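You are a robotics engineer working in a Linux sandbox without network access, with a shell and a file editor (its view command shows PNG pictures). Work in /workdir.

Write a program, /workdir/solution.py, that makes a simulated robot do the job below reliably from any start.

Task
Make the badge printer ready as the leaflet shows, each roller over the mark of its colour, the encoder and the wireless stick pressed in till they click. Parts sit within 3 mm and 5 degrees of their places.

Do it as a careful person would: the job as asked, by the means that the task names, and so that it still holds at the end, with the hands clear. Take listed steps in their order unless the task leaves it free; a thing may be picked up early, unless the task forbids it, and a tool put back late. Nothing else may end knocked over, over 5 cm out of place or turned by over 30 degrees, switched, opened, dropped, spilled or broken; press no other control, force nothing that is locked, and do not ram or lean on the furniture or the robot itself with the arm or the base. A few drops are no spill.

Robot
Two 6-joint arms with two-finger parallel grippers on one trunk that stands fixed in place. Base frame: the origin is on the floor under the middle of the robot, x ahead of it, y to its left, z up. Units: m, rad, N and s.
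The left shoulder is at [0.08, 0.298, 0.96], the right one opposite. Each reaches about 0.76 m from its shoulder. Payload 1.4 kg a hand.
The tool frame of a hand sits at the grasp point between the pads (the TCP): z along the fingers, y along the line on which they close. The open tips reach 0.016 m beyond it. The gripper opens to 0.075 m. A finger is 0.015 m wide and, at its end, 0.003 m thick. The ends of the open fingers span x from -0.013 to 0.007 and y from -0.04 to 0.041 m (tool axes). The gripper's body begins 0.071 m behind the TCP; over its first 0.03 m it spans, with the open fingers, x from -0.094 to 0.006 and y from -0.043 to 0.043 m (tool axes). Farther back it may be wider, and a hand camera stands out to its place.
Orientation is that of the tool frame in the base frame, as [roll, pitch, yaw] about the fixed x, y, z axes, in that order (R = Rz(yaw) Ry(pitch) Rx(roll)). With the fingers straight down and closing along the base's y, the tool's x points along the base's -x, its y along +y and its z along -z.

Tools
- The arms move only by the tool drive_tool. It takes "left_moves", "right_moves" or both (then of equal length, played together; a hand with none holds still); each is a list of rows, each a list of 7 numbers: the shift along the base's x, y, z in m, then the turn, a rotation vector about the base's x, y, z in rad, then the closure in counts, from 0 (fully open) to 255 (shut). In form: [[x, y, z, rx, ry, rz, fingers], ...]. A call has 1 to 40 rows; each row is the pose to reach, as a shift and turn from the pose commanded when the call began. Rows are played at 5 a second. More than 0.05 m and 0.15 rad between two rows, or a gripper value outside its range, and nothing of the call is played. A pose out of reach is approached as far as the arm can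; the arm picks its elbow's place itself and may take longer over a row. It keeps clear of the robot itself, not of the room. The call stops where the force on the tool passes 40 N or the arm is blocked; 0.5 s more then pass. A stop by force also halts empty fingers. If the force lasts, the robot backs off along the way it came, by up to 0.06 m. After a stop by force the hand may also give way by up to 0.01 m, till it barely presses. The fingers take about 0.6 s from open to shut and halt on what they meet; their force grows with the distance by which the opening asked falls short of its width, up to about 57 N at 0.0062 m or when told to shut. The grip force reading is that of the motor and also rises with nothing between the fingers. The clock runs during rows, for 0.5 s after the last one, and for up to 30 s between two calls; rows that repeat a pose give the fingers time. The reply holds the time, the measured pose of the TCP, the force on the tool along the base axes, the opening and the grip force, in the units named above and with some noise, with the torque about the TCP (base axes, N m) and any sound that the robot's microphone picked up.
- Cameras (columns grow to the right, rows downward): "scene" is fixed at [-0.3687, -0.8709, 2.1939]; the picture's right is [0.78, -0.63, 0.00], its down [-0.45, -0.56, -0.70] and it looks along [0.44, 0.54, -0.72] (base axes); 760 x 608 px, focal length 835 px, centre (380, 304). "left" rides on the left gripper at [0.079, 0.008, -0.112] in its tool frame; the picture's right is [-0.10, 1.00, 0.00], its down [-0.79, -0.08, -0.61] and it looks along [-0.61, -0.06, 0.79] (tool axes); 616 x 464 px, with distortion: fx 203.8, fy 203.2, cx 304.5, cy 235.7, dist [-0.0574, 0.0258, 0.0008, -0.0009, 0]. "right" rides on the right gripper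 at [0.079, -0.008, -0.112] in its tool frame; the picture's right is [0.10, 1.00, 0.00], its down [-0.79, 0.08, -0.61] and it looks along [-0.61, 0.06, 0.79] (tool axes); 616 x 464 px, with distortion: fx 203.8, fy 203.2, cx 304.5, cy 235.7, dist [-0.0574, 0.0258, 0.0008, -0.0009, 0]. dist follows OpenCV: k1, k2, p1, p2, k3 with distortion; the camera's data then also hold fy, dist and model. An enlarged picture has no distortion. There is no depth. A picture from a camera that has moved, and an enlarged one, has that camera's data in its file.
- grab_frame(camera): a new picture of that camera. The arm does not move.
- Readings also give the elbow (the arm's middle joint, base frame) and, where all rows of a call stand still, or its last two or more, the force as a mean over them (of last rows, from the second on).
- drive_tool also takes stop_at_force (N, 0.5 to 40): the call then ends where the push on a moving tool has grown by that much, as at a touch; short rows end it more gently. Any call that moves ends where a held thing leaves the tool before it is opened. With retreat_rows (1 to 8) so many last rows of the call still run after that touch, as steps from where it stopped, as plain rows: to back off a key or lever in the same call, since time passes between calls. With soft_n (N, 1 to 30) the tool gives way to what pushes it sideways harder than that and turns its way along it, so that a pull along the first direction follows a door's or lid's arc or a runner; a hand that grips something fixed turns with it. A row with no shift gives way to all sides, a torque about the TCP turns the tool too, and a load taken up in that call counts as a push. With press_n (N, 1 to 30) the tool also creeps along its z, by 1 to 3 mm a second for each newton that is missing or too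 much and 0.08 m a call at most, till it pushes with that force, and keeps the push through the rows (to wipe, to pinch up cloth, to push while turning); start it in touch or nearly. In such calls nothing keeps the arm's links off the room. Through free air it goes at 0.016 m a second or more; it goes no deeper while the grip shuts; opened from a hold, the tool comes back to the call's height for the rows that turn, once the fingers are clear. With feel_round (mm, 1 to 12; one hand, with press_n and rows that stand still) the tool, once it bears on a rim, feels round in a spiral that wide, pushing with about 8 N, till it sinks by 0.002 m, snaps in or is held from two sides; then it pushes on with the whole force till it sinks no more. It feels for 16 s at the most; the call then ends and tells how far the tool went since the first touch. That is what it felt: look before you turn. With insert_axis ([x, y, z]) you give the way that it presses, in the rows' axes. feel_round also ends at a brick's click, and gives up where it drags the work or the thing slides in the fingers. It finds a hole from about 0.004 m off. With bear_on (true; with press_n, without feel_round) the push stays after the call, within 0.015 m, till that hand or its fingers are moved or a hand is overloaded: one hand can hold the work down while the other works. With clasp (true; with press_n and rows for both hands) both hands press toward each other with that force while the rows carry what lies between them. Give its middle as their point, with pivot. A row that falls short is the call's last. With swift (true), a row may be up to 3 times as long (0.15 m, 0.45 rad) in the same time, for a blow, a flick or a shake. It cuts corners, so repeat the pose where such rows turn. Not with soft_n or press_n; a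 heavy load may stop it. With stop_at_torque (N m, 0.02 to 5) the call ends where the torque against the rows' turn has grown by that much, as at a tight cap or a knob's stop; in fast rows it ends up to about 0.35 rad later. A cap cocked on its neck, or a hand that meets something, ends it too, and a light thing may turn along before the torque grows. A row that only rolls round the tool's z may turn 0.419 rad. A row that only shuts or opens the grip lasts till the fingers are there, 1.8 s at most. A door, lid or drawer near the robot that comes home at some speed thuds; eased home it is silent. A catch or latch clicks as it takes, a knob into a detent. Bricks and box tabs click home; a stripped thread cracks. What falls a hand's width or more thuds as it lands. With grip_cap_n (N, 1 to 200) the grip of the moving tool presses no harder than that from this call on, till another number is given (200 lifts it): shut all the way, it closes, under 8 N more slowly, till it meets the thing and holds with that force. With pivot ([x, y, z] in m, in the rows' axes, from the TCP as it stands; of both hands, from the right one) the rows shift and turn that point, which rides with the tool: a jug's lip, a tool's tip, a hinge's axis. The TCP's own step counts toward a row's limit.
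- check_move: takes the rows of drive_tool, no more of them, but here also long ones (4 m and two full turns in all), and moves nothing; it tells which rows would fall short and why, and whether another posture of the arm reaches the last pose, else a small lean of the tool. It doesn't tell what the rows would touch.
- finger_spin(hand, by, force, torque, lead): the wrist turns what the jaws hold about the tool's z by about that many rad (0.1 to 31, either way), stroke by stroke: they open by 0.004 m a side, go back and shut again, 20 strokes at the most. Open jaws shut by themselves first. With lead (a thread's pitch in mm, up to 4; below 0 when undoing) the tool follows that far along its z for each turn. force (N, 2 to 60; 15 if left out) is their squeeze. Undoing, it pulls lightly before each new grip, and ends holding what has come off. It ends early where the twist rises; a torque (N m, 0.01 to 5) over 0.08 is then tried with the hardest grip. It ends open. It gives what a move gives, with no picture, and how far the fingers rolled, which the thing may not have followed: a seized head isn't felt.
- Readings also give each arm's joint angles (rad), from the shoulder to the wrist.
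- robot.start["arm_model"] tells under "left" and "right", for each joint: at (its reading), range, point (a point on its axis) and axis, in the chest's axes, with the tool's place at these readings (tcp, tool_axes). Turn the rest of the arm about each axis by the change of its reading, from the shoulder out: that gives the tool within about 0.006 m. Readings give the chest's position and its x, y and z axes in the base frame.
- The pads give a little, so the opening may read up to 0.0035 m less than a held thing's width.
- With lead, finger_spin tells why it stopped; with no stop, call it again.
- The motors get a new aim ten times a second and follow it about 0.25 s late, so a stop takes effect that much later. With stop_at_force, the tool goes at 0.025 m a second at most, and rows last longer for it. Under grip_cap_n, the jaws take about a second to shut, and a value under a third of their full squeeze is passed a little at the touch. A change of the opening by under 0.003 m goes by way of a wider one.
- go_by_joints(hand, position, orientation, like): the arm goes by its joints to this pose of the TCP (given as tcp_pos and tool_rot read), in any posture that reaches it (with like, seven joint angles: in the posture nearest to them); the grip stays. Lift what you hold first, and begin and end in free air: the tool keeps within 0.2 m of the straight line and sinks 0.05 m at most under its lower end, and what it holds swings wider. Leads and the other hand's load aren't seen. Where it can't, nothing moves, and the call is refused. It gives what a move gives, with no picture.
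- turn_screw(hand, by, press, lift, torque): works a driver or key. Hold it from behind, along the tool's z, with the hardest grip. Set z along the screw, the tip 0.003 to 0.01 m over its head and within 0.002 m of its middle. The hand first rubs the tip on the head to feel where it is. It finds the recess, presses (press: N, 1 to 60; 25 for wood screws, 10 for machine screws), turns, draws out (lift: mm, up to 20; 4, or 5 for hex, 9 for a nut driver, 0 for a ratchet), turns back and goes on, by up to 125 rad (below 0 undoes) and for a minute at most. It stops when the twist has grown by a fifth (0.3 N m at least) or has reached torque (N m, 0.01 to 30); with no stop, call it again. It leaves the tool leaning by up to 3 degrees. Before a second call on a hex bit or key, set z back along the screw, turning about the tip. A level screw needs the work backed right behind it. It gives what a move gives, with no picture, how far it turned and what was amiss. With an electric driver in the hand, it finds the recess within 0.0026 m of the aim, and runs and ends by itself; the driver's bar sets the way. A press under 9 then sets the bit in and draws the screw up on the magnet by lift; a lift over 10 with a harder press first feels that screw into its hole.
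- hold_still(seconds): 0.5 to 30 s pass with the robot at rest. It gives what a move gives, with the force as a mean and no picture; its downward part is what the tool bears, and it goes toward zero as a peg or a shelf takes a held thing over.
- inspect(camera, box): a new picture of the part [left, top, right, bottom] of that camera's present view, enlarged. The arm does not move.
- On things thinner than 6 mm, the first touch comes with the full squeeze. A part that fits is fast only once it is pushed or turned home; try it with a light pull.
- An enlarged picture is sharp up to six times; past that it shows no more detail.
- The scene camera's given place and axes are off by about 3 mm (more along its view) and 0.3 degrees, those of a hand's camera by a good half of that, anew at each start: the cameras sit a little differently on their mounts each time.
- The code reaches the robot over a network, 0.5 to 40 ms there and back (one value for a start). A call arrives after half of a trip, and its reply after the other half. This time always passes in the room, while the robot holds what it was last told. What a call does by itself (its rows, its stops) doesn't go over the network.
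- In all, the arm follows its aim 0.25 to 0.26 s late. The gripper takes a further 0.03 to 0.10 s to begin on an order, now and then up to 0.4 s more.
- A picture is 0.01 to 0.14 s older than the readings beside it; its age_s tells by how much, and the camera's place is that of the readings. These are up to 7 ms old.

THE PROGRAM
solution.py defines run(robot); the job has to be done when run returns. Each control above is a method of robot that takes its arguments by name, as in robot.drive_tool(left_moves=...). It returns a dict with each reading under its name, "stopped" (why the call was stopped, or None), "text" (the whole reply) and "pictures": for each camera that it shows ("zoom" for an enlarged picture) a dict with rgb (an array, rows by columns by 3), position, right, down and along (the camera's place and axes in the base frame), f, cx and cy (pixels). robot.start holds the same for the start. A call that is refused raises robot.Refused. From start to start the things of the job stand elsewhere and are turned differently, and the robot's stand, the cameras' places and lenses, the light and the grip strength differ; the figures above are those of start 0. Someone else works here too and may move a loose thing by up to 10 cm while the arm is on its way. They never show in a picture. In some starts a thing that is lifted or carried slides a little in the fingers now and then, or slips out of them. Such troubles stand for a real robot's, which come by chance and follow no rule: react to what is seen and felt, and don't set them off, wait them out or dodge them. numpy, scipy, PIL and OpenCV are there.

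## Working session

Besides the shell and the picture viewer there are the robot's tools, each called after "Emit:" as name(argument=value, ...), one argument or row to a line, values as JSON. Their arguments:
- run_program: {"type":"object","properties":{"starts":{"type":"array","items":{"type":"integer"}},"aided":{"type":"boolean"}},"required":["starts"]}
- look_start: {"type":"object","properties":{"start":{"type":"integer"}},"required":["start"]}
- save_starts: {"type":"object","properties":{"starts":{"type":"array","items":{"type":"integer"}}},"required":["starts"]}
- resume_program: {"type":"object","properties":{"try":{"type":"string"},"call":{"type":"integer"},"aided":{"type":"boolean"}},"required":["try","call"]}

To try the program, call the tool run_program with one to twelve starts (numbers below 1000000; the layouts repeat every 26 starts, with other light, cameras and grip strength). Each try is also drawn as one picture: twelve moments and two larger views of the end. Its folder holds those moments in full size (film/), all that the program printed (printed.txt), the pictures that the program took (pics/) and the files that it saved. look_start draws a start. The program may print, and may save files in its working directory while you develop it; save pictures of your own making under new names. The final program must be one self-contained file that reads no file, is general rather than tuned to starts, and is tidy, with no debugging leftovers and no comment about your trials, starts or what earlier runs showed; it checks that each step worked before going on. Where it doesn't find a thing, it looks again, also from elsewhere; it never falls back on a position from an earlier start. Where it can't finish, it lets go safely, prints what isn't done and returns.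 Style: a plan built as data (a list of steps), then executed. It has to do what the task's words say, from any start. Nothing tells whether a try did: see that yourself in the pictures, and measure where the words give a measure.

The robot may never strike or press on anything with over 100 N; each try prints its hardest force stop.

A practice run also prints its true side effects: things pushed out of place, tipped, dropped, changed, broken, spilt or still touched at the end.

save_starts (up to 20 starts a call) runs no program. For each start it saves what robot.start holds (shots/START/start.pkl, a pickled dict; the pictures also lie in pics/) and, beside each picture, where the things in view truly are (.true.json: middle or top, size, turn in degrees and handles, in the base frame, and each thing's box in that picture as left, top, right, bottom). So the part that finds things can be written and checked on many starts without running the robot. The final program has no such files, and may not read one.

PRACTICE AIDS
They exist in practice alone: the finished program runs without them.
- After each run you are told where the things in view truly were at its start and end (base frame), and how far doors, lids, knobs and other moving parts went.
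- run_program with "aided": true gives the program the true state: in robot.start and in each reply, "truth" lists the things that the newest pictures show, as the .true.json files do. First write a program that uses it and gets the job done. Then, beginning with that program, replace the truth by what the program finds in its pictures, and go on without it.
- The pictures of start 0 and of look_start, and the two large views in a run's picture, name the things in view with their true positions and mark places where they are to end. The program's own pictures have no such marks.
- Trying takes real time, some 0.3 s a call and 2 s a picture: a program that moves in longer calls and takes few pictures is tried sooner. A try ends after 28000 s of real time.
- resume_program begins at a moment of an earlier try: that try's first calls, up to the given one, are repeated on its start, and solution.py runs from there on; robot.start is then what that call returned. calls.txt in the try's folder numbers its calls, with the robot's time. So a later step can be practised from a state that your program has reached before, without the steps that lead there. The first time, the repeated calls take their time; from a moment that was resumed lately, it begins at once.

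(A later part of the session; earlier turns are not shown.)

```bash
cd /workdir/dev; cat src/c_vision.py src/d_things.py
```

```text
# ---------------------------------------------------------------- fitting shapes to pictures

def tint(colours):
    """The hue and saturation of colours, whatever their brightness."""
    logs = np.log(colours + np.float32(6))
    return logs - logs.mean(-1, keepdims=True)


PAINT_TINTS = np.nan_to_num(tint(PAINT_RGB * 110))


def likeness(tints, paints, lenience=1.0):
    """How well tints suit paints, from 0 to 1; gloss and shade may weaken a tint."""
    wanted = PAINT_TINTS[paints]
    size = norm(wanted, axis=-1)
    share = np.clip(np.sum(tints * wanted, -1) / (size ** 2 + 1e-6), 0.5, 1.25)
    return 1 / (1 + (norm(tints - share[..., None] * wanted, axis=-1) / (0.26 + 0.1 * size) / lenience) ** 4)


def table_tint(rgb):
    """The commonest tint in the brighter half of a picture."""
    colours = cv2.blur(rgb, (5, 5))[::6, ::6].reshape(-1, 3).astype(np.float32)
    tints = tint(colours[colours.sum(1) >= np.median(colours.sum(1))])
    best = np.median(tints, 0)
    for width in (0.1, 0.05, 0.03):
        best = np.average(tints, 0, np.exp(-0.5 * np.sum((tints - best) ** 2, 1) / width ** 2) + 1e-9)
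    return best


class View:
    """A picture without distortion, the pose of its camera, and the tint that grey has in it."""

    def __init__(self, picture, pose=None, grey=None):
        self.rgb = picture["rgb"]
        self.grey = table_tint(self.rgb) if grey is None else grey
        self.f = picture["f"]
        self.centre = np.array([picture["cx"], picture["cy"]]) - 0.5
        self.size = np.array(self.rgb.shape[1::-1])
        self.pose = camera_pose(picture) if pose is None else pose
        self.soft = cv2.GaussianBlur(self.rgb.astype(np.float32), (0, 0), 0.6)

    def project(self, points):
        """Pixels and depths of points."""
        local = (points - self.pose[:3, 3]) @ self.pose[:3, :3]
        depth = local[..., 2]
        return self.f * local[..., :2] / np.maximum(depth, 1e-4)[..., None] + self.centre, depth

    def rays(self, pixels):
        return unit(np.c_[(pixels - self.centre) / self.f, np.ones(len(pixels))]) @ self.pose[:3, :3].T

    def holds(self, pixels, margin=0):
        return np.all((pixels > margin) & (pixels < self.size - 1 - margin), -1)

    def sample(self, pixels):
        grid = pixels.reshape(len(pixels), -1, 2).astype(np.float32)
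        colours = cv2.remap(self.soft, grid, None, cv2.INTER_LINEAR, borderMode=cv2.BORDER_REPLICATE)
        return colours.reshape(pixels.shape[:-1] + (3,))


def camera_pose(picture):
    u, _, v = np.linalg.svd(np.array([picture["right"], picture["down"], picture["along"]]).T)
    return frame(picture["position"], u @ v)


class Strokes:
    """The short pieces of a shape's edges that a view should show."""

    def __init__(self, view, shape, pose, others=(), length=14.0, most=700):
        self.view = view
        eye = view.pose[:3, 3]
        e = shape.edges
        a, b = carry(pose, e[:, :3]), carry(pose, e[:, 3:6])
        n1, n2 = e[:, 6:9] @ pose[:3, :3].T, e[:, 9:12] @ pose[:3, :3].T
        facing1, facing2 = np.sum(n1 * (eye - a), 1) > 0, np.sum(n2 * (eye - a), 1) > 0
        contour = facing1 != facing2
        (pa, da), (pb, db) = view.project(a), view.project(b)
        keep = contour | (facing1 & facing2 & (e[:, 12] == 0) & (e[:, 13] < 0.7 * MM))
        keep &= (np.minimum(da, db) > 0.02) & (view.holds(pa) | view.holds(pb))
        keep &= norm(pb - pa, axis=1) > 1.5
        keep = np.flatnonzero(keep)
        pixels = norm(pb - pa, axis=1)[keep]
        length = max(length, pixels.sum() / (2 * most))
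        counts = np.maximum(np.round(pixels / length), 1).astype(int)
        index = np.repeat(keep, counts)
        parts = np.repeat(counts, counts)
        share = (np.arange(len(index)) - np.repeat(np.cumsum(counts) - counts, counts) + 0.5) / parts
        points = a[index] + share[:, None] * (b - a)[index]
        tangent = unit((pb - pa)[index])
        normal = np.c_[-tangent[:, 1], tangent[:, 0]]
        at = view.project(points)[0]
        rays = view.rays(np.r_[at, at + 0.4 * normal, at - 0.4 * normal])
        distance, face, paint = (x.reshape((3, len(at)) + x.shape[1:])
                                 for x in cast([(shape, pose), *others], eye, rays))
        own = norm(points - eye, axis=1)
        slack = 0.3 * MM + 4 * own / view.f
        seam = (paint[1] == paint[2]) & (np.sum(face[1] * face[2], 1) > 0.93)
        seam &= np.abs(np.minimum(distance[1], 9) - np.minimum(distance[2], 9)) < slack
        shown = (distance[0] > own - 0.3 * MM) & ~seam & view.holds(at, 3)

        sides = n1[index] + n2[index]
        outward = unit(np.cross((b - a)[index], points - eye))
        outward *= np.sign(np.sum(outward * sides, 1))[:, None]
        rounding = np.where(contour[index, None], outward - sides, unit(sides) - sides)
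        points = points + rounding * (e[index, 13] * (e[index, 12] == 0))[:, None]
        shade = 0.55 + 0.45 * np.clip(face[..., 2], 0, 1)
        colour = PAINT_RGB[paint] * shade[..., None]
        step = np.nan_to_num((colour[1] - colour[2]) / (colour[1] + colour[2]).mean(1, keepdims=True))

        self.points, self.tangent, self.normal = points[shown], tangent[shown], normal[shown]
        self.step = step[shown]
        self.paints, self.known = paint[1:, shown], np.isfinite(distance[1:, shown])
        self.length = (norm(pb - pa, axis=1)[index] / parts)[shown]
        self.weight = np.clip(self.length / length, 0.2, 1.0)
        self.at, depth = view.project(self.points)
        # How each stroke moves in the picture for a nudge of the shape in its own axes.
        rows = np.zeros((len(depth), 2, 3))
        rows[:, 0, 0] = rows[:, 1, 1] = view.f
        rows[:, :, 2] = view.centre - self.at
        rows = rows / depth[:, None, None] @ view.pose[:3, :3].T @ pose[:3, :3]
        local = carry(inv(pose), self.points)
        self.flow = np.concatenate([rows, np.cross(local[:, None], rows)], 2)
        self.slopes = np.einsum("nk,nkj->nj", self.normal, self.flow)

    def edges(self, reach, keep=5):
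        """Offsets and strengths (0 to 1) of the best edges across each stroke."""
        if not len(self.at):
            return np.zeros((2, 0, keep))
        across = np.arange(-reach - 2, reach + 3)
        along = np.linspace(-0.42, 0.42, 7) * self.length[:, None]
        grid = (self.at[:, None, None] + across[None, :, None, None] * self.normal[:, None, None]
                + along[:, None, :, None] * self.tangent[:, None, None])
        profile = self.view.sample(grid).mean(2)
        change = profile[:, 2:] - profile[:, :-2]
        size = norm(change, axis=2) + 1e-6
        left, middle, right = size[:, :-2], size[:, 1:-1], size[:, 2:]
        peak = (middle > left) & (middle >= right)
        place = across[2:-2] + 0.5 * (left - right) / np.minimum(left - 2 * middle + right, -1e-6)
        contrast = middle / (profile[:, 2:-2].mean(2) + 25)
        agreement = np.einsum("nkc,nc->nk", change[:, 1:-1], unit(self.step)) / middle
        trust = np.clip(norm(self.step, axis=1) / 0.5, 0, 0.92)[:, None]
        strength = peak * contrast ** 2 / (contrast ** 2 + 0.07 ** 2)
        strength *= 1 - trust + trust * np.clip((agreement - 0.1) / 0.65, 0, 1)
        tints = np.pad(tint(profile) - self.view.grey, ((0, 0), (1, 1), (0, 0)), "edge")
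        for side, paints, known in zip((tints[:, 6:], tints[:, :-6]), self.paints, self.known):
            strength[known] *= 0.15 + 0.85 * likeness(side[known], paints[known, None])
        best = np.argsort(-strength, 1)[:, :keep]
        return np.take_along_axis(np.where(peak, place, 0), best, 1), np.take_along_axis(strength, best, 1)


class Fit:
    """A fitted pose, what the pictures tell about it, and the share of edges that were seen."""

    def __init__(self, pose, information=None, quality=0.0, count=0.0):
        self.pose, self.quality, self.count = pose, quality, count
        self.information = np.zeros((6, 6)) if information is None else information
        self.merit = quality * count / (count + 3)


def settle(steps, slopes, weight, places, strengths, mean, precision, widths):
    """Improves several guesses of a nudge at once, pulling strokes onto the nearest edges."""
    for width in widths:
        miss = places - (steps @ slopes.T)[:, :, None]
        likely = strengths * np.exp(-0.5 * (miss / width) ** 2)
        total = likely.sum(2) + 0.12
        pull = weight / total / max(width, 0.8) ** 2
        share = likely.sum(2) * pull
        information = np.einsum("hn,ni,nj->hij", share, slopes, slopes, optimize=True)
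        push = ((likely * places).sum(2) * pull) @ slopes + 4 * precision @ mean
        steps = np.linalg.solve(information + 4 * precision, push[..., None])[..., 0]
    away = steps - mean
    score = np.log(total / 0.12) @ weight - 2 * np.einsum("hi,ij,hj->h", away, precision, away)
    return steps, score, information, np.minimum(likely.sum(2), 1)


def align(views, shape, prior, covariance, others=(), start=None, rounds=3, guesses=1500):
    """Fits a shape to the edges in some views, from a prior pose with its covariance."""
    random = np.random.default_rng(0)
    covariance = covariance + spread(0.01, 0.002)
    precision = inv(covariance)
    root = np.linalg.cholesky(covariance)
    fit = Fit(prior if start is None else start)
    for left in range(rounds - 1, -1, -1):
        strokes = [Strokes(view, shape, fit.pose, others) for view in views]
        slopes = np.concatenate([s.slopes for s in strokes])
        weight = np.concatenate([s.weight for s in strokes])
        if len(slopes) < 6:
            return Fit(fit.pose)
        scale = (0.12, 0.4, 1.0)[min(left, 2)]
        scatter = scale * np.percentile(norm(slopes @ root, axis=1), 75)
        reach = int(np.clip(3 * scatter + 3, 4, 45))
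        places, strengths = np.concatenate([s.edges(reach, 4 + reach // 8) for s in strokes], 1)
        steps = np.zeros((1, 6))
        width = np.clip(scatter / 3, 1.2, 5.0)
        if left and scatter > 1.0:
            bins = np.arange(-reach, reach + 1)
            table = (strengths[:, None] * np.exp(-0.5 * ((places[:, None] - bins[:, None]) / width) ** 2)).max(2)
            tried = random.normal(size=(guesses, 6)) @ root.T * scale
            cells = np.clip(np.round(tried @ slopes.T).astype(int) + reach, 0, 2 * reach)
            order = np.argsort(-table[np.arange(len(slopes)), cells] @ weight)
            steps = np.r_[steps, tried[order[:15]]]
        widths = np.r_[np.geomspace(width, 0.8, 6), 0.8]
        steps, score, information, seen = settle(
            steps, slopes, weight, places, strengths, offset(fit.pose, prior), precision, widths)
        best = score.argmax()
        fit = Fit(fit.pose @ nudge(steps[best]), information[best] / 4,
                  seen[best] @ weight / weight.sum(), seen[best] @ weight)
    return fit


# ---------------------------------------------------------------- the things of the job
# All measures in mm. The printer's x points away from its front, its y to the catcher's end.
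# A part has the printer's axes when it is in place; its origin is the middle of its bottom.

DECK = 62
HOPPER_Y, CATCHER_Y, ROLLER_Y, SOCKET_X = -131, 130, 26, -48


def tray(half_x, half_y, height, wall, floor, paint):
    return ([box(half_x, half_y, (0, floor), paint)]
            + [box(x, half_y, (0, height), paint) for x in both((half_x - wall, half_x))]
            + [box(half_x, y, (0, height), paint) for y in both((half_y - wall, half_y))])


def bearings(half_y, notch_y, foot, floor, top, paint):
    """Two walls, each with two bevelled notches for the rollers' axles."""
    a, b, bevel = notch_y - 3.5, notch_y + 3.5, top - 4.1
    middle = [(-a, foot), (a, foot), (a, bevel), (a - 2.9, top), (2.9 - a, top), (-a, bevel)]
    end = np.array([(b, foot), (half_y, foot), (half_y, top), (b + 2.9, top), (b, bevel)])
    return [solid for x in both((30.5, 37.1)) for solid in
            [Solid(outline, 0, x, paint) for outline in (middle, end, end * (-1, 1))]
            + [box(x, y, (foot, floor), paint) for y in both((a, b))]]


def printer_solids():
    solids = [box(66, 188, (5.6, 56.7), "beige", fillet=6), box(62, 184, (56.7, DECK), "deck", fillet=1.5)]
    solids += [box(26, y, (DECK, DECK + 0.2), paint) for y, paint in zip(both((20, 32)), ("red", "blue"))]
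    solids += rim(0, 0, 43.7, 73.6, 2.7, (DECK, DECK + 6.1), (1.5, 3), "black")
    solids += rim(0, 0, 15.3, 9.3, 2.1, (DECK, DECK + 7), (1.2, 2), "grey")
    solids += rim(0, HOPPER_Y, 30.5, 47, 3.2, (DECK, DECK + 9), (2, 4), "grey")
    solids += rim(0, CATCHER_Y, 30.5, 48.5, 3.1, (DECK, DECK + 7), (2, 4), "teal")
    solids += rim(SOCKET_X, CATCHER_Y, 2.6, 6.4, 3, (DECK, DECK + 9), (1, 1), "steel")
    solids += bearings(46, ROLLER_Y, DECK, DECK + 10, DECK + 23, "grey")
    lips = (DECK, DECK + 38)
    for side, y in zip((1, -1), both((56, 68.7))):
        solids += [box(29.4, y, (DECK, DECK + 27), "grey"), Solid(lip(65.4, 3.3, lips, (2.2, 5), side), 0, span(32.7), "grey")]
        solids += [Solid(lip(29.4, 3.3, lips, (2.2, 5), s), 1, y, "grey") for s in (1, -1)]
    solids += [box((-66.2, -66), (-60, 140), (16.8, 46.3), "black"), box((-66.35, -66), (-24, 29), (22.5, 41), "olive")]
    return solids + [box((-66.2, -66), (-93.9 - 9 * k, -90.1 - 9 * k), (19.7, 43.7), "black") for k in range(8)]


def roller_solids(radius, paint):
    return [rod(0, (0, 0), radius, 28, paint), rod(0, (0, 0), 3, 38, "steel", 8)]


def cassette_solids():
    ribbon = [((-9.5, 9.5), "cyan")] + [(y, "yellow") for y in both((9.5, 28.5))] + [(y, "pink") for y in both((28.5, 36))]
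    return (tray(29, 65, 28, 2.5, 1.5, "black") + [box(25.2, y, (1.5, 2), paint) for y, paint in ribbon]
            + [rod(0, (y, 15), 12, 26.5, "purple") for y in (48, -48)])


def hopper_solids():
    return ([box(30, 46.4, (0, 3), "slate")] + [box(30, y, (0, 52), "slate") for y in both((44.4, 46.4))]
            + [box(x, y, (0, 52), "slate") for x in both((28, 30)) for y in both((15.3, 46.4))])


def holds(axis, width, xs, ys, zs, cost=0.0, slews=(), banks=()):
    """Places where the pads may meet a part, closing along its x (0) or y (1); the first cost least.

    At need the pads may be off its faces by some degrees, about the upright (slew) or the level (bank)."""
    skews = list(product(*([0] + [side * angle for angle in angles for side in (1, -1)] for angles in (slews, banks))))[1:]
    return [(np.array([x, y, z]) * MM, axis, width * MM, cost + 0.15 * (xs.index(x) + ys.index(y) + zs.index(z)), skews)
            for x in xs for y in ys for z in zs]


def face(half_x, half_y, z, *paints, y=0):
    """A level rectangle by which a thing can be spotted."""
    return np.array([0, y, z]) * MM, np.array([half_x, half_y]) * MM, paints


class Thing:
    """Something in the room, the parts that it holds and, once it has been seen, its pose and that sighting's merit."""

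    def __init__(self, name, solids, faces, load=()):
        self.name, self.shape, self.faces = name, Shape(solids), faces
        self.block = Shape([box(*zip(self.shape.low / MM, self.shape.high / MM), "table")])
        self.outline = self.block.edges[:, :3]
        self.load = {part: np.array(place) * MM for part, place in load}
        self.pose, self.merit = None, 0.0

    def loaded(self):
        """The shape and the faces of the thing together with what it holds."""
        solids = [solid.moved(place) for part, place in self.load.items() for solid in part.shape.solids]
        faces = [(centre + place, *rest) for part, place in self.load.items() for centre, *rest in part.faces]
        return Shape(self.shape.solids + solids) if solids else self.shape, self.faces + faces

    def correct(self, step):
        if self.pose is not None:
            self.pose = self.pose @ nudge(step)


class Part(Thing):
    """A thing to be fitted to another, and its weight (N).

    It meets its guides at some height over its seat, which catch it from some distance,
    it may be let go at some heights, and it may take some force to click."""

    def __init__(self, name, solids, top, weight, base, place, guide, catch, grips, drops=(0,), click=0):
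        super().__init__(name, solids, [top])
        self.weight, self.base, self.place = weight, base, frame(np.array(place) * MM)
        self.guide, self.catch, self.drops = guide * MM, catch * MM, np.array(drops) * MM
        self.holds, self.click, self.losses = grips, click, 0

    def seat(self):
        return self.base.pose @ self.place


def make_parts(printer):
    knob = dict(slews=(10, 20, 30, 40), banks=(10,))
    hopper = Part("hopper", hopper_solids(), face(30, 46.4, 52, "slate"), 0.8, printer, (0, HOPPER_Y, DECK), 9, 2.2,
                  holds(0, 60, (0,), (31, -31), (38,), cost=0.3)
                  + holds(1, 2, (0, 15, -15), (45.4, -45.4), (40,), cost=0.5)
                  + holds(1, 31.1, (27, -27), (30.85, -30.85), (40,), cost=1.5, slews=(10, 20)))
    return [
        Part("feed roller", roller_solids(11, "red"), face(28, 11, 0, "red"),
             0.3, printer, (0, ROLLER_Y, DECK + 13), 13, 2.4, holds(1, 22, (0, 8, -8), (0,), (0, 2))),
        Part("cleaning roller", roller_solids(8, "blue"), face(28, 8, 0, "blue"),
             0.2, printer, (0, -ROLLER_Y, DECK + 13), 13, 2.4, holds(1, 16, (0, 8, -8), (0,), (0, 2))),
        Part("encoder", [box(15, 9, (0, 20), "yellow")], face(15, 9, 20, "yellow"), 0.1, printer, (0, 0, DECK), 7, 1.3,
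             holds(1, 18, (0,), (0,), (17, 19), **knob) + holds(0, 30, (0,), (0,), (17, 19), **knob), drops=(0, 3), click=10),
        Part("ribbon cassette", cassette_solids(), face(29, 65, 28, "purple", "yellow", "cyan"),
             0.8, printer, (0, 0, DECK + 27), 11, 2.2,
             holds(0, 58, (0,), (0, 20, -20, 38, -38), (17,))
             + holds(1, 29, (0, 12, -12), (50.5, -50.5), (17,), cost=1.0), drops=(0, 3)),
        Part("hood", [box(43, 73, (0, 62), "teal"), box(7, 28, (59, 80), "black", fillet=3)], face(43, 73, 62, "teal"),
             1.6, printer, (0, 0, DECK), 38, 2.2,
             holds(1, 56, (0,), (0,), (72,)) + holds(0, 14, (0,), (0, 12, -12, 20, -20), (72,), **knob)),
        hopper,
        Part("card stack", [box(27, 43, (0, 20), "white")], face(27, 43, 20, "white"), 1.2, hopper, (0, 0, 3), 49, 1.1,
             holds(0, 54, (0,), (0, 5, -5, 10, -10, 28, -28), (15.5,), slews=(6, 12, 18), banks=(5, 10)), drops=(19, 24, 30, 36, 42)),
        Part("card weight", [box(26, 41, (0, 8), "gold"), box(5, 14, (6, 20), "gold", fillet=1.5)], face(26, 41, 8, "gold"),
             2.9, hopper, (0, 0, 23), 29, 1.8,
             holds(1, 28, (0,), (0,), (17.5,), **knob) + holds(0, 10, (0,), (0,), (17.5,), **knob), drops=(0, 6, 12)),
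        Part("hopper lid", [box(27.5, 43.9, (0, 6), "teal"), box(30, 46.4, (6, 8.5), "teal"),
                            box(5, 18, (6.5, 23), "black", fillet=2)], face(30, 46.4, 8.5, "teal"),
             0.5, hopper, (0, 0, 46), 6, 1.1, holds(1, 36, (0,), (0,), (18,), **knob) + holds(0, 10, (0,), (0,), (18,), **knob)),
        Part("catcher", tray(30, 48, 28, 2.6, 2.5, "beige"), face(30, 48, 28, "beige"),
             0.4, printer, (0, CATCHER_Y, DECK), 7, 2.2,
             holds(0, 60, (0,), (0, 18, -18, 34, -34), (19,))
             + holds(1, 2.6, (0, 15, -15), (46.7, -46.7), (19, 25), cost=0.5, slews=(10, 20), banks=(10,))
             + holds(0, 2.6, (28.7, -28.7), (0, 18, -18, 32, -32), (19,), cost=0.5)),
        Part("wireless stick", [box(4.5, 9, (9, 38), "orange", fillet=1), box(2.25, 6, (0, 9), "steel")],
             face(4.5, 9, 38, "orange"), 0.1, printer, (SOCKET_X, CATCHER_Y, DECK), 9, 1.3,
             holds(1, 18, (0,), (0,), (28, 33)) + holds(0, 9, (0,), (0,), (28, 33)), click=17),
    ]


def make_holders(parts):
    return [
        Thing("roller rest", [box(42, 46, (0, 4), "wood")] + bearings(44, 24, 4, 14, 24, "wood"), [face(42, 46, 4, "wood")],
              [(parts["feed roller"], (0, -24, 17)), (parts["cleaning roller"], (0, 24, 17))]),
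        Thing("stick stand", [box(16.5, 14.3, (0, 10), "wood")] + rim(0, 0, 2.6, 6.4, 5.1, (10, 18.5), (2, 2), "wood"),
              [face(16.5, 14.3, 10, "wood")], [(parts["wireless stick"], (0, 0, 10))]),
    ]


def make_printer():
    return Thing("printer", printer_solids(), [face(26, 6, DECK, "red", y=ROLLER_Y), face(26, 6, DECK, "blue", y=-ROLLER_Y)])


def make_leaflet():
    return Thing("leaflet", [Solid([(-96, 0), (-92, 0), (60, 263), (56, 265)], 1, span(210), "white")], [])
```

```bash
cd /workdir/dev; cat src/e_motion.py
```

```text
# ---------------------------------------------------------------- what is known, and how well

JITTER = spread(0.15, 0.08)


class Belief:
    """The doubts about the arms' errors and about the things' poses, as one covariance."""

    def __init__(self):
        self.covariance, self.slots = np.zeros((0, 0)), {}

    def renew(self, member, covariance):
        """Gives a member a doubt of its own, unrelated to the others."""
        if member not in self.slots:
            size = len(self.covariance)
            self.slots[member] = np.arange(size, size + len(covariance))
            self.covariance = np.pad(self.covariance, (0, len(covariance)))
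        self.fade(member, 0.0, covariance)

    def fade(self, member, keep, covariance):
        """Keeps a share of a member's last unknowns, and adds new doubt to them."""
        slots = self.slots[member][-len(covariance):]
        self.covariance[slots] *= np.reshape(keep, (-1, 1))
        self.covariance[:, slots] *= keep
        self.covariance[np.ix_(slots, slots)] += covariance

    def tie(self, thing, carrier):
        """Adds to a thing's doubt that of the thing which carries it."""
        mixing = np.eye(len(self.covariance))
        mixing[np.ix_(self.slots[thing], self.slots[carrier])] = adjoint(inv(thing.pose) @ carrier.pose)
        self.covariance = mixing @ self.covariance @ mixing.T

    def effects(self, arm, pose, thing=None):
        """How the unknowns move a pose, or the thing at it, in its own axes, as an arm's camera sees it."""
        rows = np.zeros((6, len(self.covariance)))
        rows[:, self.slots[arm]] = -adjoint(inv(pose)) @ arm.effects()
        if thing:
            rows[:, self.slots[thing]] = np.eye(6)
        return rows

    def doubt(self, arm, pose, thing=None):
        rows = self.effects(arm, pose, thing)
        return rows @ self.covariance @ rows.T + JITTER

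    def learn(self, arm, thing, fit):
        """Takes in a fit that began from the present pose and doubt of a thing."""
        doubt = self.doubt(arm, thing.pose, thing)
        gain = self.covariance @ self.effects(arm, thing.pose, thing).T @ inv(doubt)
        self.covariance -= gain @ (doubt - inv(inv(doubt) + fit.information)) @ gain.T
        self.covariance = (self.covariance + self.covariance.T) / 2
        seen, noise = inv(arm.tool) @ fit.pose, JITTER @ inv(doubt) @ offset(thing.pose, fit.pose)
        for rest in (0, noise):
            step = gain @ (offset(thing.pose, arm.tool @ seen) - rest)
            for member, slots in self.slots.items():
                member.correct(step[slots])


# ---------------------------------------------------------------- moving an arm

# Each joint sticks until its aim leads by some angle, and its link has some play against its motor.
STICKING = np.array([0.48, 1.55, 0.95, 0.75, 0.85, 0.9]) * DEG
PLAY = np.array([0.13, 0.06, 0.06, 0.07, 0.12, 0.08]) * DEG
SCATTER = np.array([0.1, 0.2, 0.22, 0.16, 0.14, 0.16]) * DEG
LEAST_STEP = 0.1 * DEG
STIFFNESS = np.array([80.0, 80, 80, 11, 11, 11])
FOLDED = np.array([50, 0, 100, 68, 0, 0]) * DEG
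LEFT_OVER = spread(0.9, 0.22)
GRIP_FORCE = 30


def directions(steps):
    """The way that each joint goes in each step; a run too short to be made counts as standing still."""
    runs = np.cumsum(np.diff(steps >= 0, axis=0, prepend=True), axis=0)
    totals = np.array([np.bincount(run, step)[run] for run, step in zip(runs.T, steps.T)]).T
    return np.sign(totals) * (np.abs(totals) > LEAST_STEP)


class Trouble(Exception):
    """Something did not come off, but may be tried again."""


class Lost(Trouble):
    """A part is neither in the hand nor where it should be."""


class Stuck(Exception):
    """There is no way to go on."""


class Arm:
    """An arm with its camera. Joint angles are those of the links, short of their constant errors."""

    def __init__(self, robot, name, belief):
        self.robot, self.name, self.side, self.belief = robot, name, SIDES[name], belief
        self.shoulder = frame(SHOULDER * (1, self.side, 1))
        self.aim = self.reading(robot.start)
        self.motors = postures(self.side, self.aim)
        self.lens, self.grey = robot.start["pictures"][name], None
        self.mount = inv(self.aim) @ camera_pose(self.lens)
        self.sticking, self.sag = STICKING.copy(), np.zeros(6)
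        self.gap = self.opening = self.grip = FULL_GAP
        self.held = self.hold = self.hold_doubt = self.lack = None
        self.heard = ""
        # Six errors each: the shoulder's pose, the joints' zeros, what is left at the tool, the links' play.
        self.errors = np.zeros(24)
        belief.renew(self, np.diag(np.r_[np.diag(spread(4, 0.5)), np.full(6, 2 * DEG) ** 2, np.diag(LEFT_OVER), PLAY ** 2]))
        self.correct(0)

    def call(self, control, **arguments):
        try:
            return getattr(self.robot, control)(**arguments)
        except self.robot.Refused as refusal:
            raise Trouble(f"{control} was refused: {refusal}") from refusal

    def reading(self, reply):
        return frame(reply[self.name + "_tcp_pos"], from_angles(reply[self.name + "_tool_rot"]))

    def correct(self, step):
        self.errors += step
        self.root = self.shoulder @ nudge(self.errors[:6]) @ inv(self.shoulder)
        self.joints = self.motors + self.errors[18:]
        self.tool = self.frames(self.joints)[-1]
        if self.held:
            self.held.pose = self.tool @ self.hold

    def frames(self, joints):
        frames = [self.root @ pose for pose in links(self.side, joints + self.errors[6:12])]
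        return frames[:6] + [frames[6] @ nudge(self.errors[12:18])]

    def joints_for(self, tools):
        return postures(self.side, inv(self.root) @ tools @ inv(nudge(self.errors[12:18]))) - self.errors[6:12]

    def effects(self):
        frames = self.frames(self.joints)
        return np.c_[adjoint(self.shoulder), twists(frames), adjoint(frames[-1]), twists(frames)]

    def take_in(self, reply, brisk=False):
        """Follows the readings. The further the arm has gone, the less is known about its small errors."""
        motors = postures(self.side, self.reading(reply))
        keep = np.repeat([np.exp(-norm(motors - self.motors) / (60 * DEG)), 0.0 if brisk else 0.65], 6)
        self.errors[12:] *= keep
        self.belief.fade(self, keep, np.diag((1 - keep ** 2) * np.r_[np.diag(LEFT_OVER), PLAY ** 2]))
        self.motors, self.gap = motors, max(reply[self.name + "_finger_gap"], 0.0)
        self.heard += reply["text"]
        self.correct(0)

    # -- seeing

    def body(self):
        return [(fingers(round(self.gap / MM)), self.tool), (HAND_BODY, self.tool)]

    def picture(self, box):
        picture = self.call("inspect", camera=self.name, box=[int(v) for v in box])["pictures"]["zoom"]
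        return View(picture, self.tool @ self.mount, self.grey)

    def picture_of(self, points, margin=12):
        """An enlarged picture that holds some points."""
        local = carry(inv(self.tool @ self.mount), points)
        slopes = local[:, :2] / np.maximum(local[:, 2:], 0.03)
        pixels = slopes * self.lens["f"] + (self.lens["cx"], self.lens["cy"])
        size = np.array(self.lens["rgb"].shape[1::-1])
        low, high = np.clip([pixels.min(0) - margin, pixels.max(0) + margin], 0.1 * size, 0.9 * size)
        half = max(np.max((high - low) / size), 0.18) * size / 2
        middle = np.clip((low + high) / 2, half, size - half)
        return self.picture([*(middle - half), *(middle + half)])

    def find_fingers(self):
        """Finds out how the camera sits on the hand."""
        shape = fingers(round(self.gap / MM))
        view = self.picture_of(carry(self.tool, shape.corners[shape.corners[:, 2] > -0.02]), 25)
        fit = align([view], shape, self.tool, 2 * spread(1.7, 0.05), [(HAND_BODY, self.tool)])
        if fit.quality > 0.25:
            self.mount = inv(fit.pose) @ self.tool @ self.mount

    # -- keeping clear

    def room(self, joints, gap, obstacles, load=None, least=0.0):
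        """For some postures, the share of their wanted room that the hand, its load and the forearm have."""
        frames, balls = self.frames(joints), hand_balls(round(gap / MM))
        if load is not None:
            balls = np.r_[balls, np.c_[load, np.zeros((len(load), 2))]]
        forearm = np.array([(0, 0, FOREARM * share, 0.036, 0.015) for share in (0.4, 0.6, 0.8, 1)])
        points = np.concatenate([carry_each(frames[6], balls[:, :3]), carry_each(frames[2], forearm[:, :3])], -2)
        balls = np.r_[balls, forearm]
        return room(points, balls[:, 3], np.maximum(balls[:, 4], least), obstacles)

    def line(self, start, end):
        """Postures along a straight line of the tool."""
        way = np.r_[end[:3, 3] - start[:3, 3], unturn(end[:3, :3] @ start[:3, :3].T)]
        shares = np.linspace(0, 1, int(norm(way[:3]) / 0.005) + 2)
        tools = np.array([frame(start[:3, 3] + s * way[:3], turn(s * way[3:]) @ start[:3, :3]) for s in shares])
        return np.clip(self.joints_for(tools), JOINT_LOW + 2.5 * DEG, JOINT_HIGH - 2.5 * DEG)

    def travel(self, goal, obstacles):
        """Goes up, across and down to a pose of the tool, no higher than it takes to keep clear."""
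        load = carry(self.hold, self.held.outline) if self.held else None
        gap = max(self.gap, self.opening)
        points = np.r_[hand_balls(round(gap / MM))[:, :3], np.zeros((0, 3)) if load is None else load]
        routes = []
        for level, fold in [(z, 0) for z in np.arange(0.77, 0.94, 0.02)] + [(z, f) for f in (0.3, 0.6, 1) for z in (0.86, 0.92)]:
            up, down = (self.line(pose, shifted(pose, UP * max(level - carry(pose, points)[:, 2].min(), 0)))
                        for pose in (self.tool, goal))
            stops = np.array([up[-1], up[-1], down[-1], down[-1]])
            stops[1:3, 1:5] += fold * (FOLDED[1:5] - stops[1:3, 1:5])
            across = np.concatenate([np.linspace(a, b, int(norm(b - a) / 0.04) + 2) for a, b in zip(stops, stops[1:])])
            routes.append((self.room(across, gap, obstacles, load, 0.025).min(), np.r_[up, across, down[::-1]]))
            if routes[-1][0] >= 1:
                break
        share, route = max(routes, key=lambda option: option[0])
        if share < 0.1:
            raise Trouble("there is no free way")
        self.follow(route, 0.028)
        self.adapt()

    def fold(self, obstacles):
        folded = FOLDED * (self.side, 1, 1, 1, 1, 1)
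        if norm(self.joints - folded) > 0.1:
            self.travel(self.frames(folded)[-1], obstacles)

    # -- driving

    def go_to(self, pose):
        """Goes through free air to a pose as the readings give it."""
        self.call("go_by_joints", hand=self.name, position=pose[:3, 3].tolist(), orientation=to_angles(pose))
        self.aim = pose
        self.take_in(self.call("hold_still", seconds=0.8), brisk=True)

    def drive(self, aims, brisk=False, **options):
        """Plays aims for the motors, in as many rows and calls as that takes."""
        poses = [self.aim]
        for pose in links(self.side, np.array(aims))[-1]:
            start, way = poses[-1], offset(poses[-1], pose)
            count = int(max(norm(way[:3]) / 0.045, norm(way[3:]) / 0.12)) + 1
            poses += [start @ nudge(way * k / count) for k in range(1, count)] + [pose]
        closure = int(round(255 * (1 - self.opening / FULL_GAP)))
        poses = poses[1:]
        while poses:
            rows = np.array([[*(pose[:3, 3] - self.aim[:3, 3]), *unturn(pose[:3, :3] @ self.aim[:3, :3].T)] for pose in poses[:40]])
            rows = rows[np.maximum.accumulate(norm(rows[:, 3:], axis=1)) < 2.0]
            reply = self.call("drive_tool", **{self.name + "_moves": [row + [closure] for row in rows.tolist()]}, **options)
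            self.aim, poses = poses[len(rows) - 1], poses[len(rows):]
            if reply["stopped"]:
                self.aim, poses, brisk = self.reading(reply), [], True
            self.take_in(reply, brisk)
        if self.held and self.gap < 0.5 * self.grip:
            raise Lost("it slipped out of the fingers")
        if reply["stopped"]:
            raise Trouble(reply["stopped"])

    def bearing(self, joints, force):
        """The lead of the aim with which the hand's load, or else its pads, can push with some force."""
        frames = self.frames(joints)
        point = carry(frames[-1] @ self.hold, self.held.shape.middle) if self.held else carry(frames[-1], PAD)
        return twists(frames).T @ np.r_[force, np.cross(point, force)] / STIFFNESS

    def follow(self, route, pace, push=None, urge=0.0):
        """Goes along postures at some metres a row, leading each joint by its friction, and relaxes there.

        Tells by how much each joint fell short."""
        places = links(self.side, route)[-1][:, :3, 3]
        lengths = np.maximum(norm(np.diff(places, axis=0), axis=1), 0.25 * norm(np.diff(route, axis=0), axis=1))
        marks = np.r_[0, np.cumsum(lengths + 1e-9)]
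        count = int(marks[-1] / pace + 2 + 2 * (marks[-1] > 2 * pace))
        speeds = np.minimum(np.minimum(np.arange(1, count + 1) / 2, np.arange(count, 0, -1) ** 1.5 / 6), 1)
        path = np.array([np.interp(np.cumsum(speeds) / speeds.sum() * marks[-1], marks, joint) for joint in route.T]).T
        ways = directions(np.diff(path, axis=0, prepend=[self.joints]))
        motors, aims = self.motors, []
        for joints, way in zip(path, ways):
            motors = np.where(way, joints - self.errors[18:], motors)
            reach = norm((links(self.side, joints)[-1] - self.shoulder)[:2, 3])
            rest = motors + self.sag - (0, 0.6 * DEG * reach, 0, 0, 0, 0)
            if self.held:
                rest = rest + self.bearing(joints, UP * self.held.weight)
            aims.append(rest + way * (self.sticking * (1, 0.3 + 1.72 * reach, 1, 1, 1, 1) + urge))
        aims += aims[-1:] * 2
        if push is not None:
            aims += [aims[-1] + share * self.bearing(path[-1], push) for share in (0.3, 0.6, 0.85, 1, 1, 1, 0.5)]
        self.drive(aims + [rest], pace > 0.015)
        short = np.clip((motors - self.motors) * ways[-1], -0.6 * DEG, 0.6 * DEG)
        self.lack = (short + urge * np.abs(ways[-1]), ways[-1], pace < 0.015)
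        return short

    def adapt(self):
        """Learns friction and sag from the last move, which met nothing."""
        needed, way, slow = self.lack
        self.sag = np.clip(self.sag + 0.2 * needed * way, -0.6 * DEG, 0.6 * DEG)
        self.sticking = np.clip(self.sticking + 0.15 * needed * slow, 0.6 * STICKING, 1.6 * STICKING)

    def glide(self, goal):
        self.follow(self.line(self.tool, goal), 0.008)
        self.adapt()

    def motions(self, focus):
        """How each joint moves a frame on the tool, in that frame's axes."""
        return adjoint(inv(self.tool @ focus)) @ twists(self.frames(self.joints))

    def settle(self, goal, focus, measure, tries=4):
        """Brings a frame on the tool near a pose, by some measure of the miss, moving as few joints as will do."""
        urge = np.zeros(6)
        for _ in range(tries):
            miss, effects = measure @ offset(self.tool @ focus, goal), measure @ self.motions(focus)
            options = []
            for chosen in product((0, 1), repeat=6):
                used = effects * chosen
                step = np.linalg.solve(used.T @ used + np.eye(6) / (4 * DEG) ** 2, used.T @ miss)
                if np.all(np.abs(step[np.flatnonzero(chosen)]) > LEAST_STEP):
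                    options.append((np.sum((miss - used @ step) ** 2) + np.sum((used * SCATTER) ** 2), step))
            step = min(options, key=lambda option: option[0])[1]
            if norm(miss) < 1 or not step.any():
                break
            urge += 0.35 * self.follow(np.array([self.joints, self.joints + step]), 0.005, urge=urge)
            self.adapt()

    def set_fingers(self, opening):
        self.opening = opening
        self.drive([postures(self.side, self.aim)] * (3 if opening else 7), grip_cap_n=GRIP_FORCE)
```

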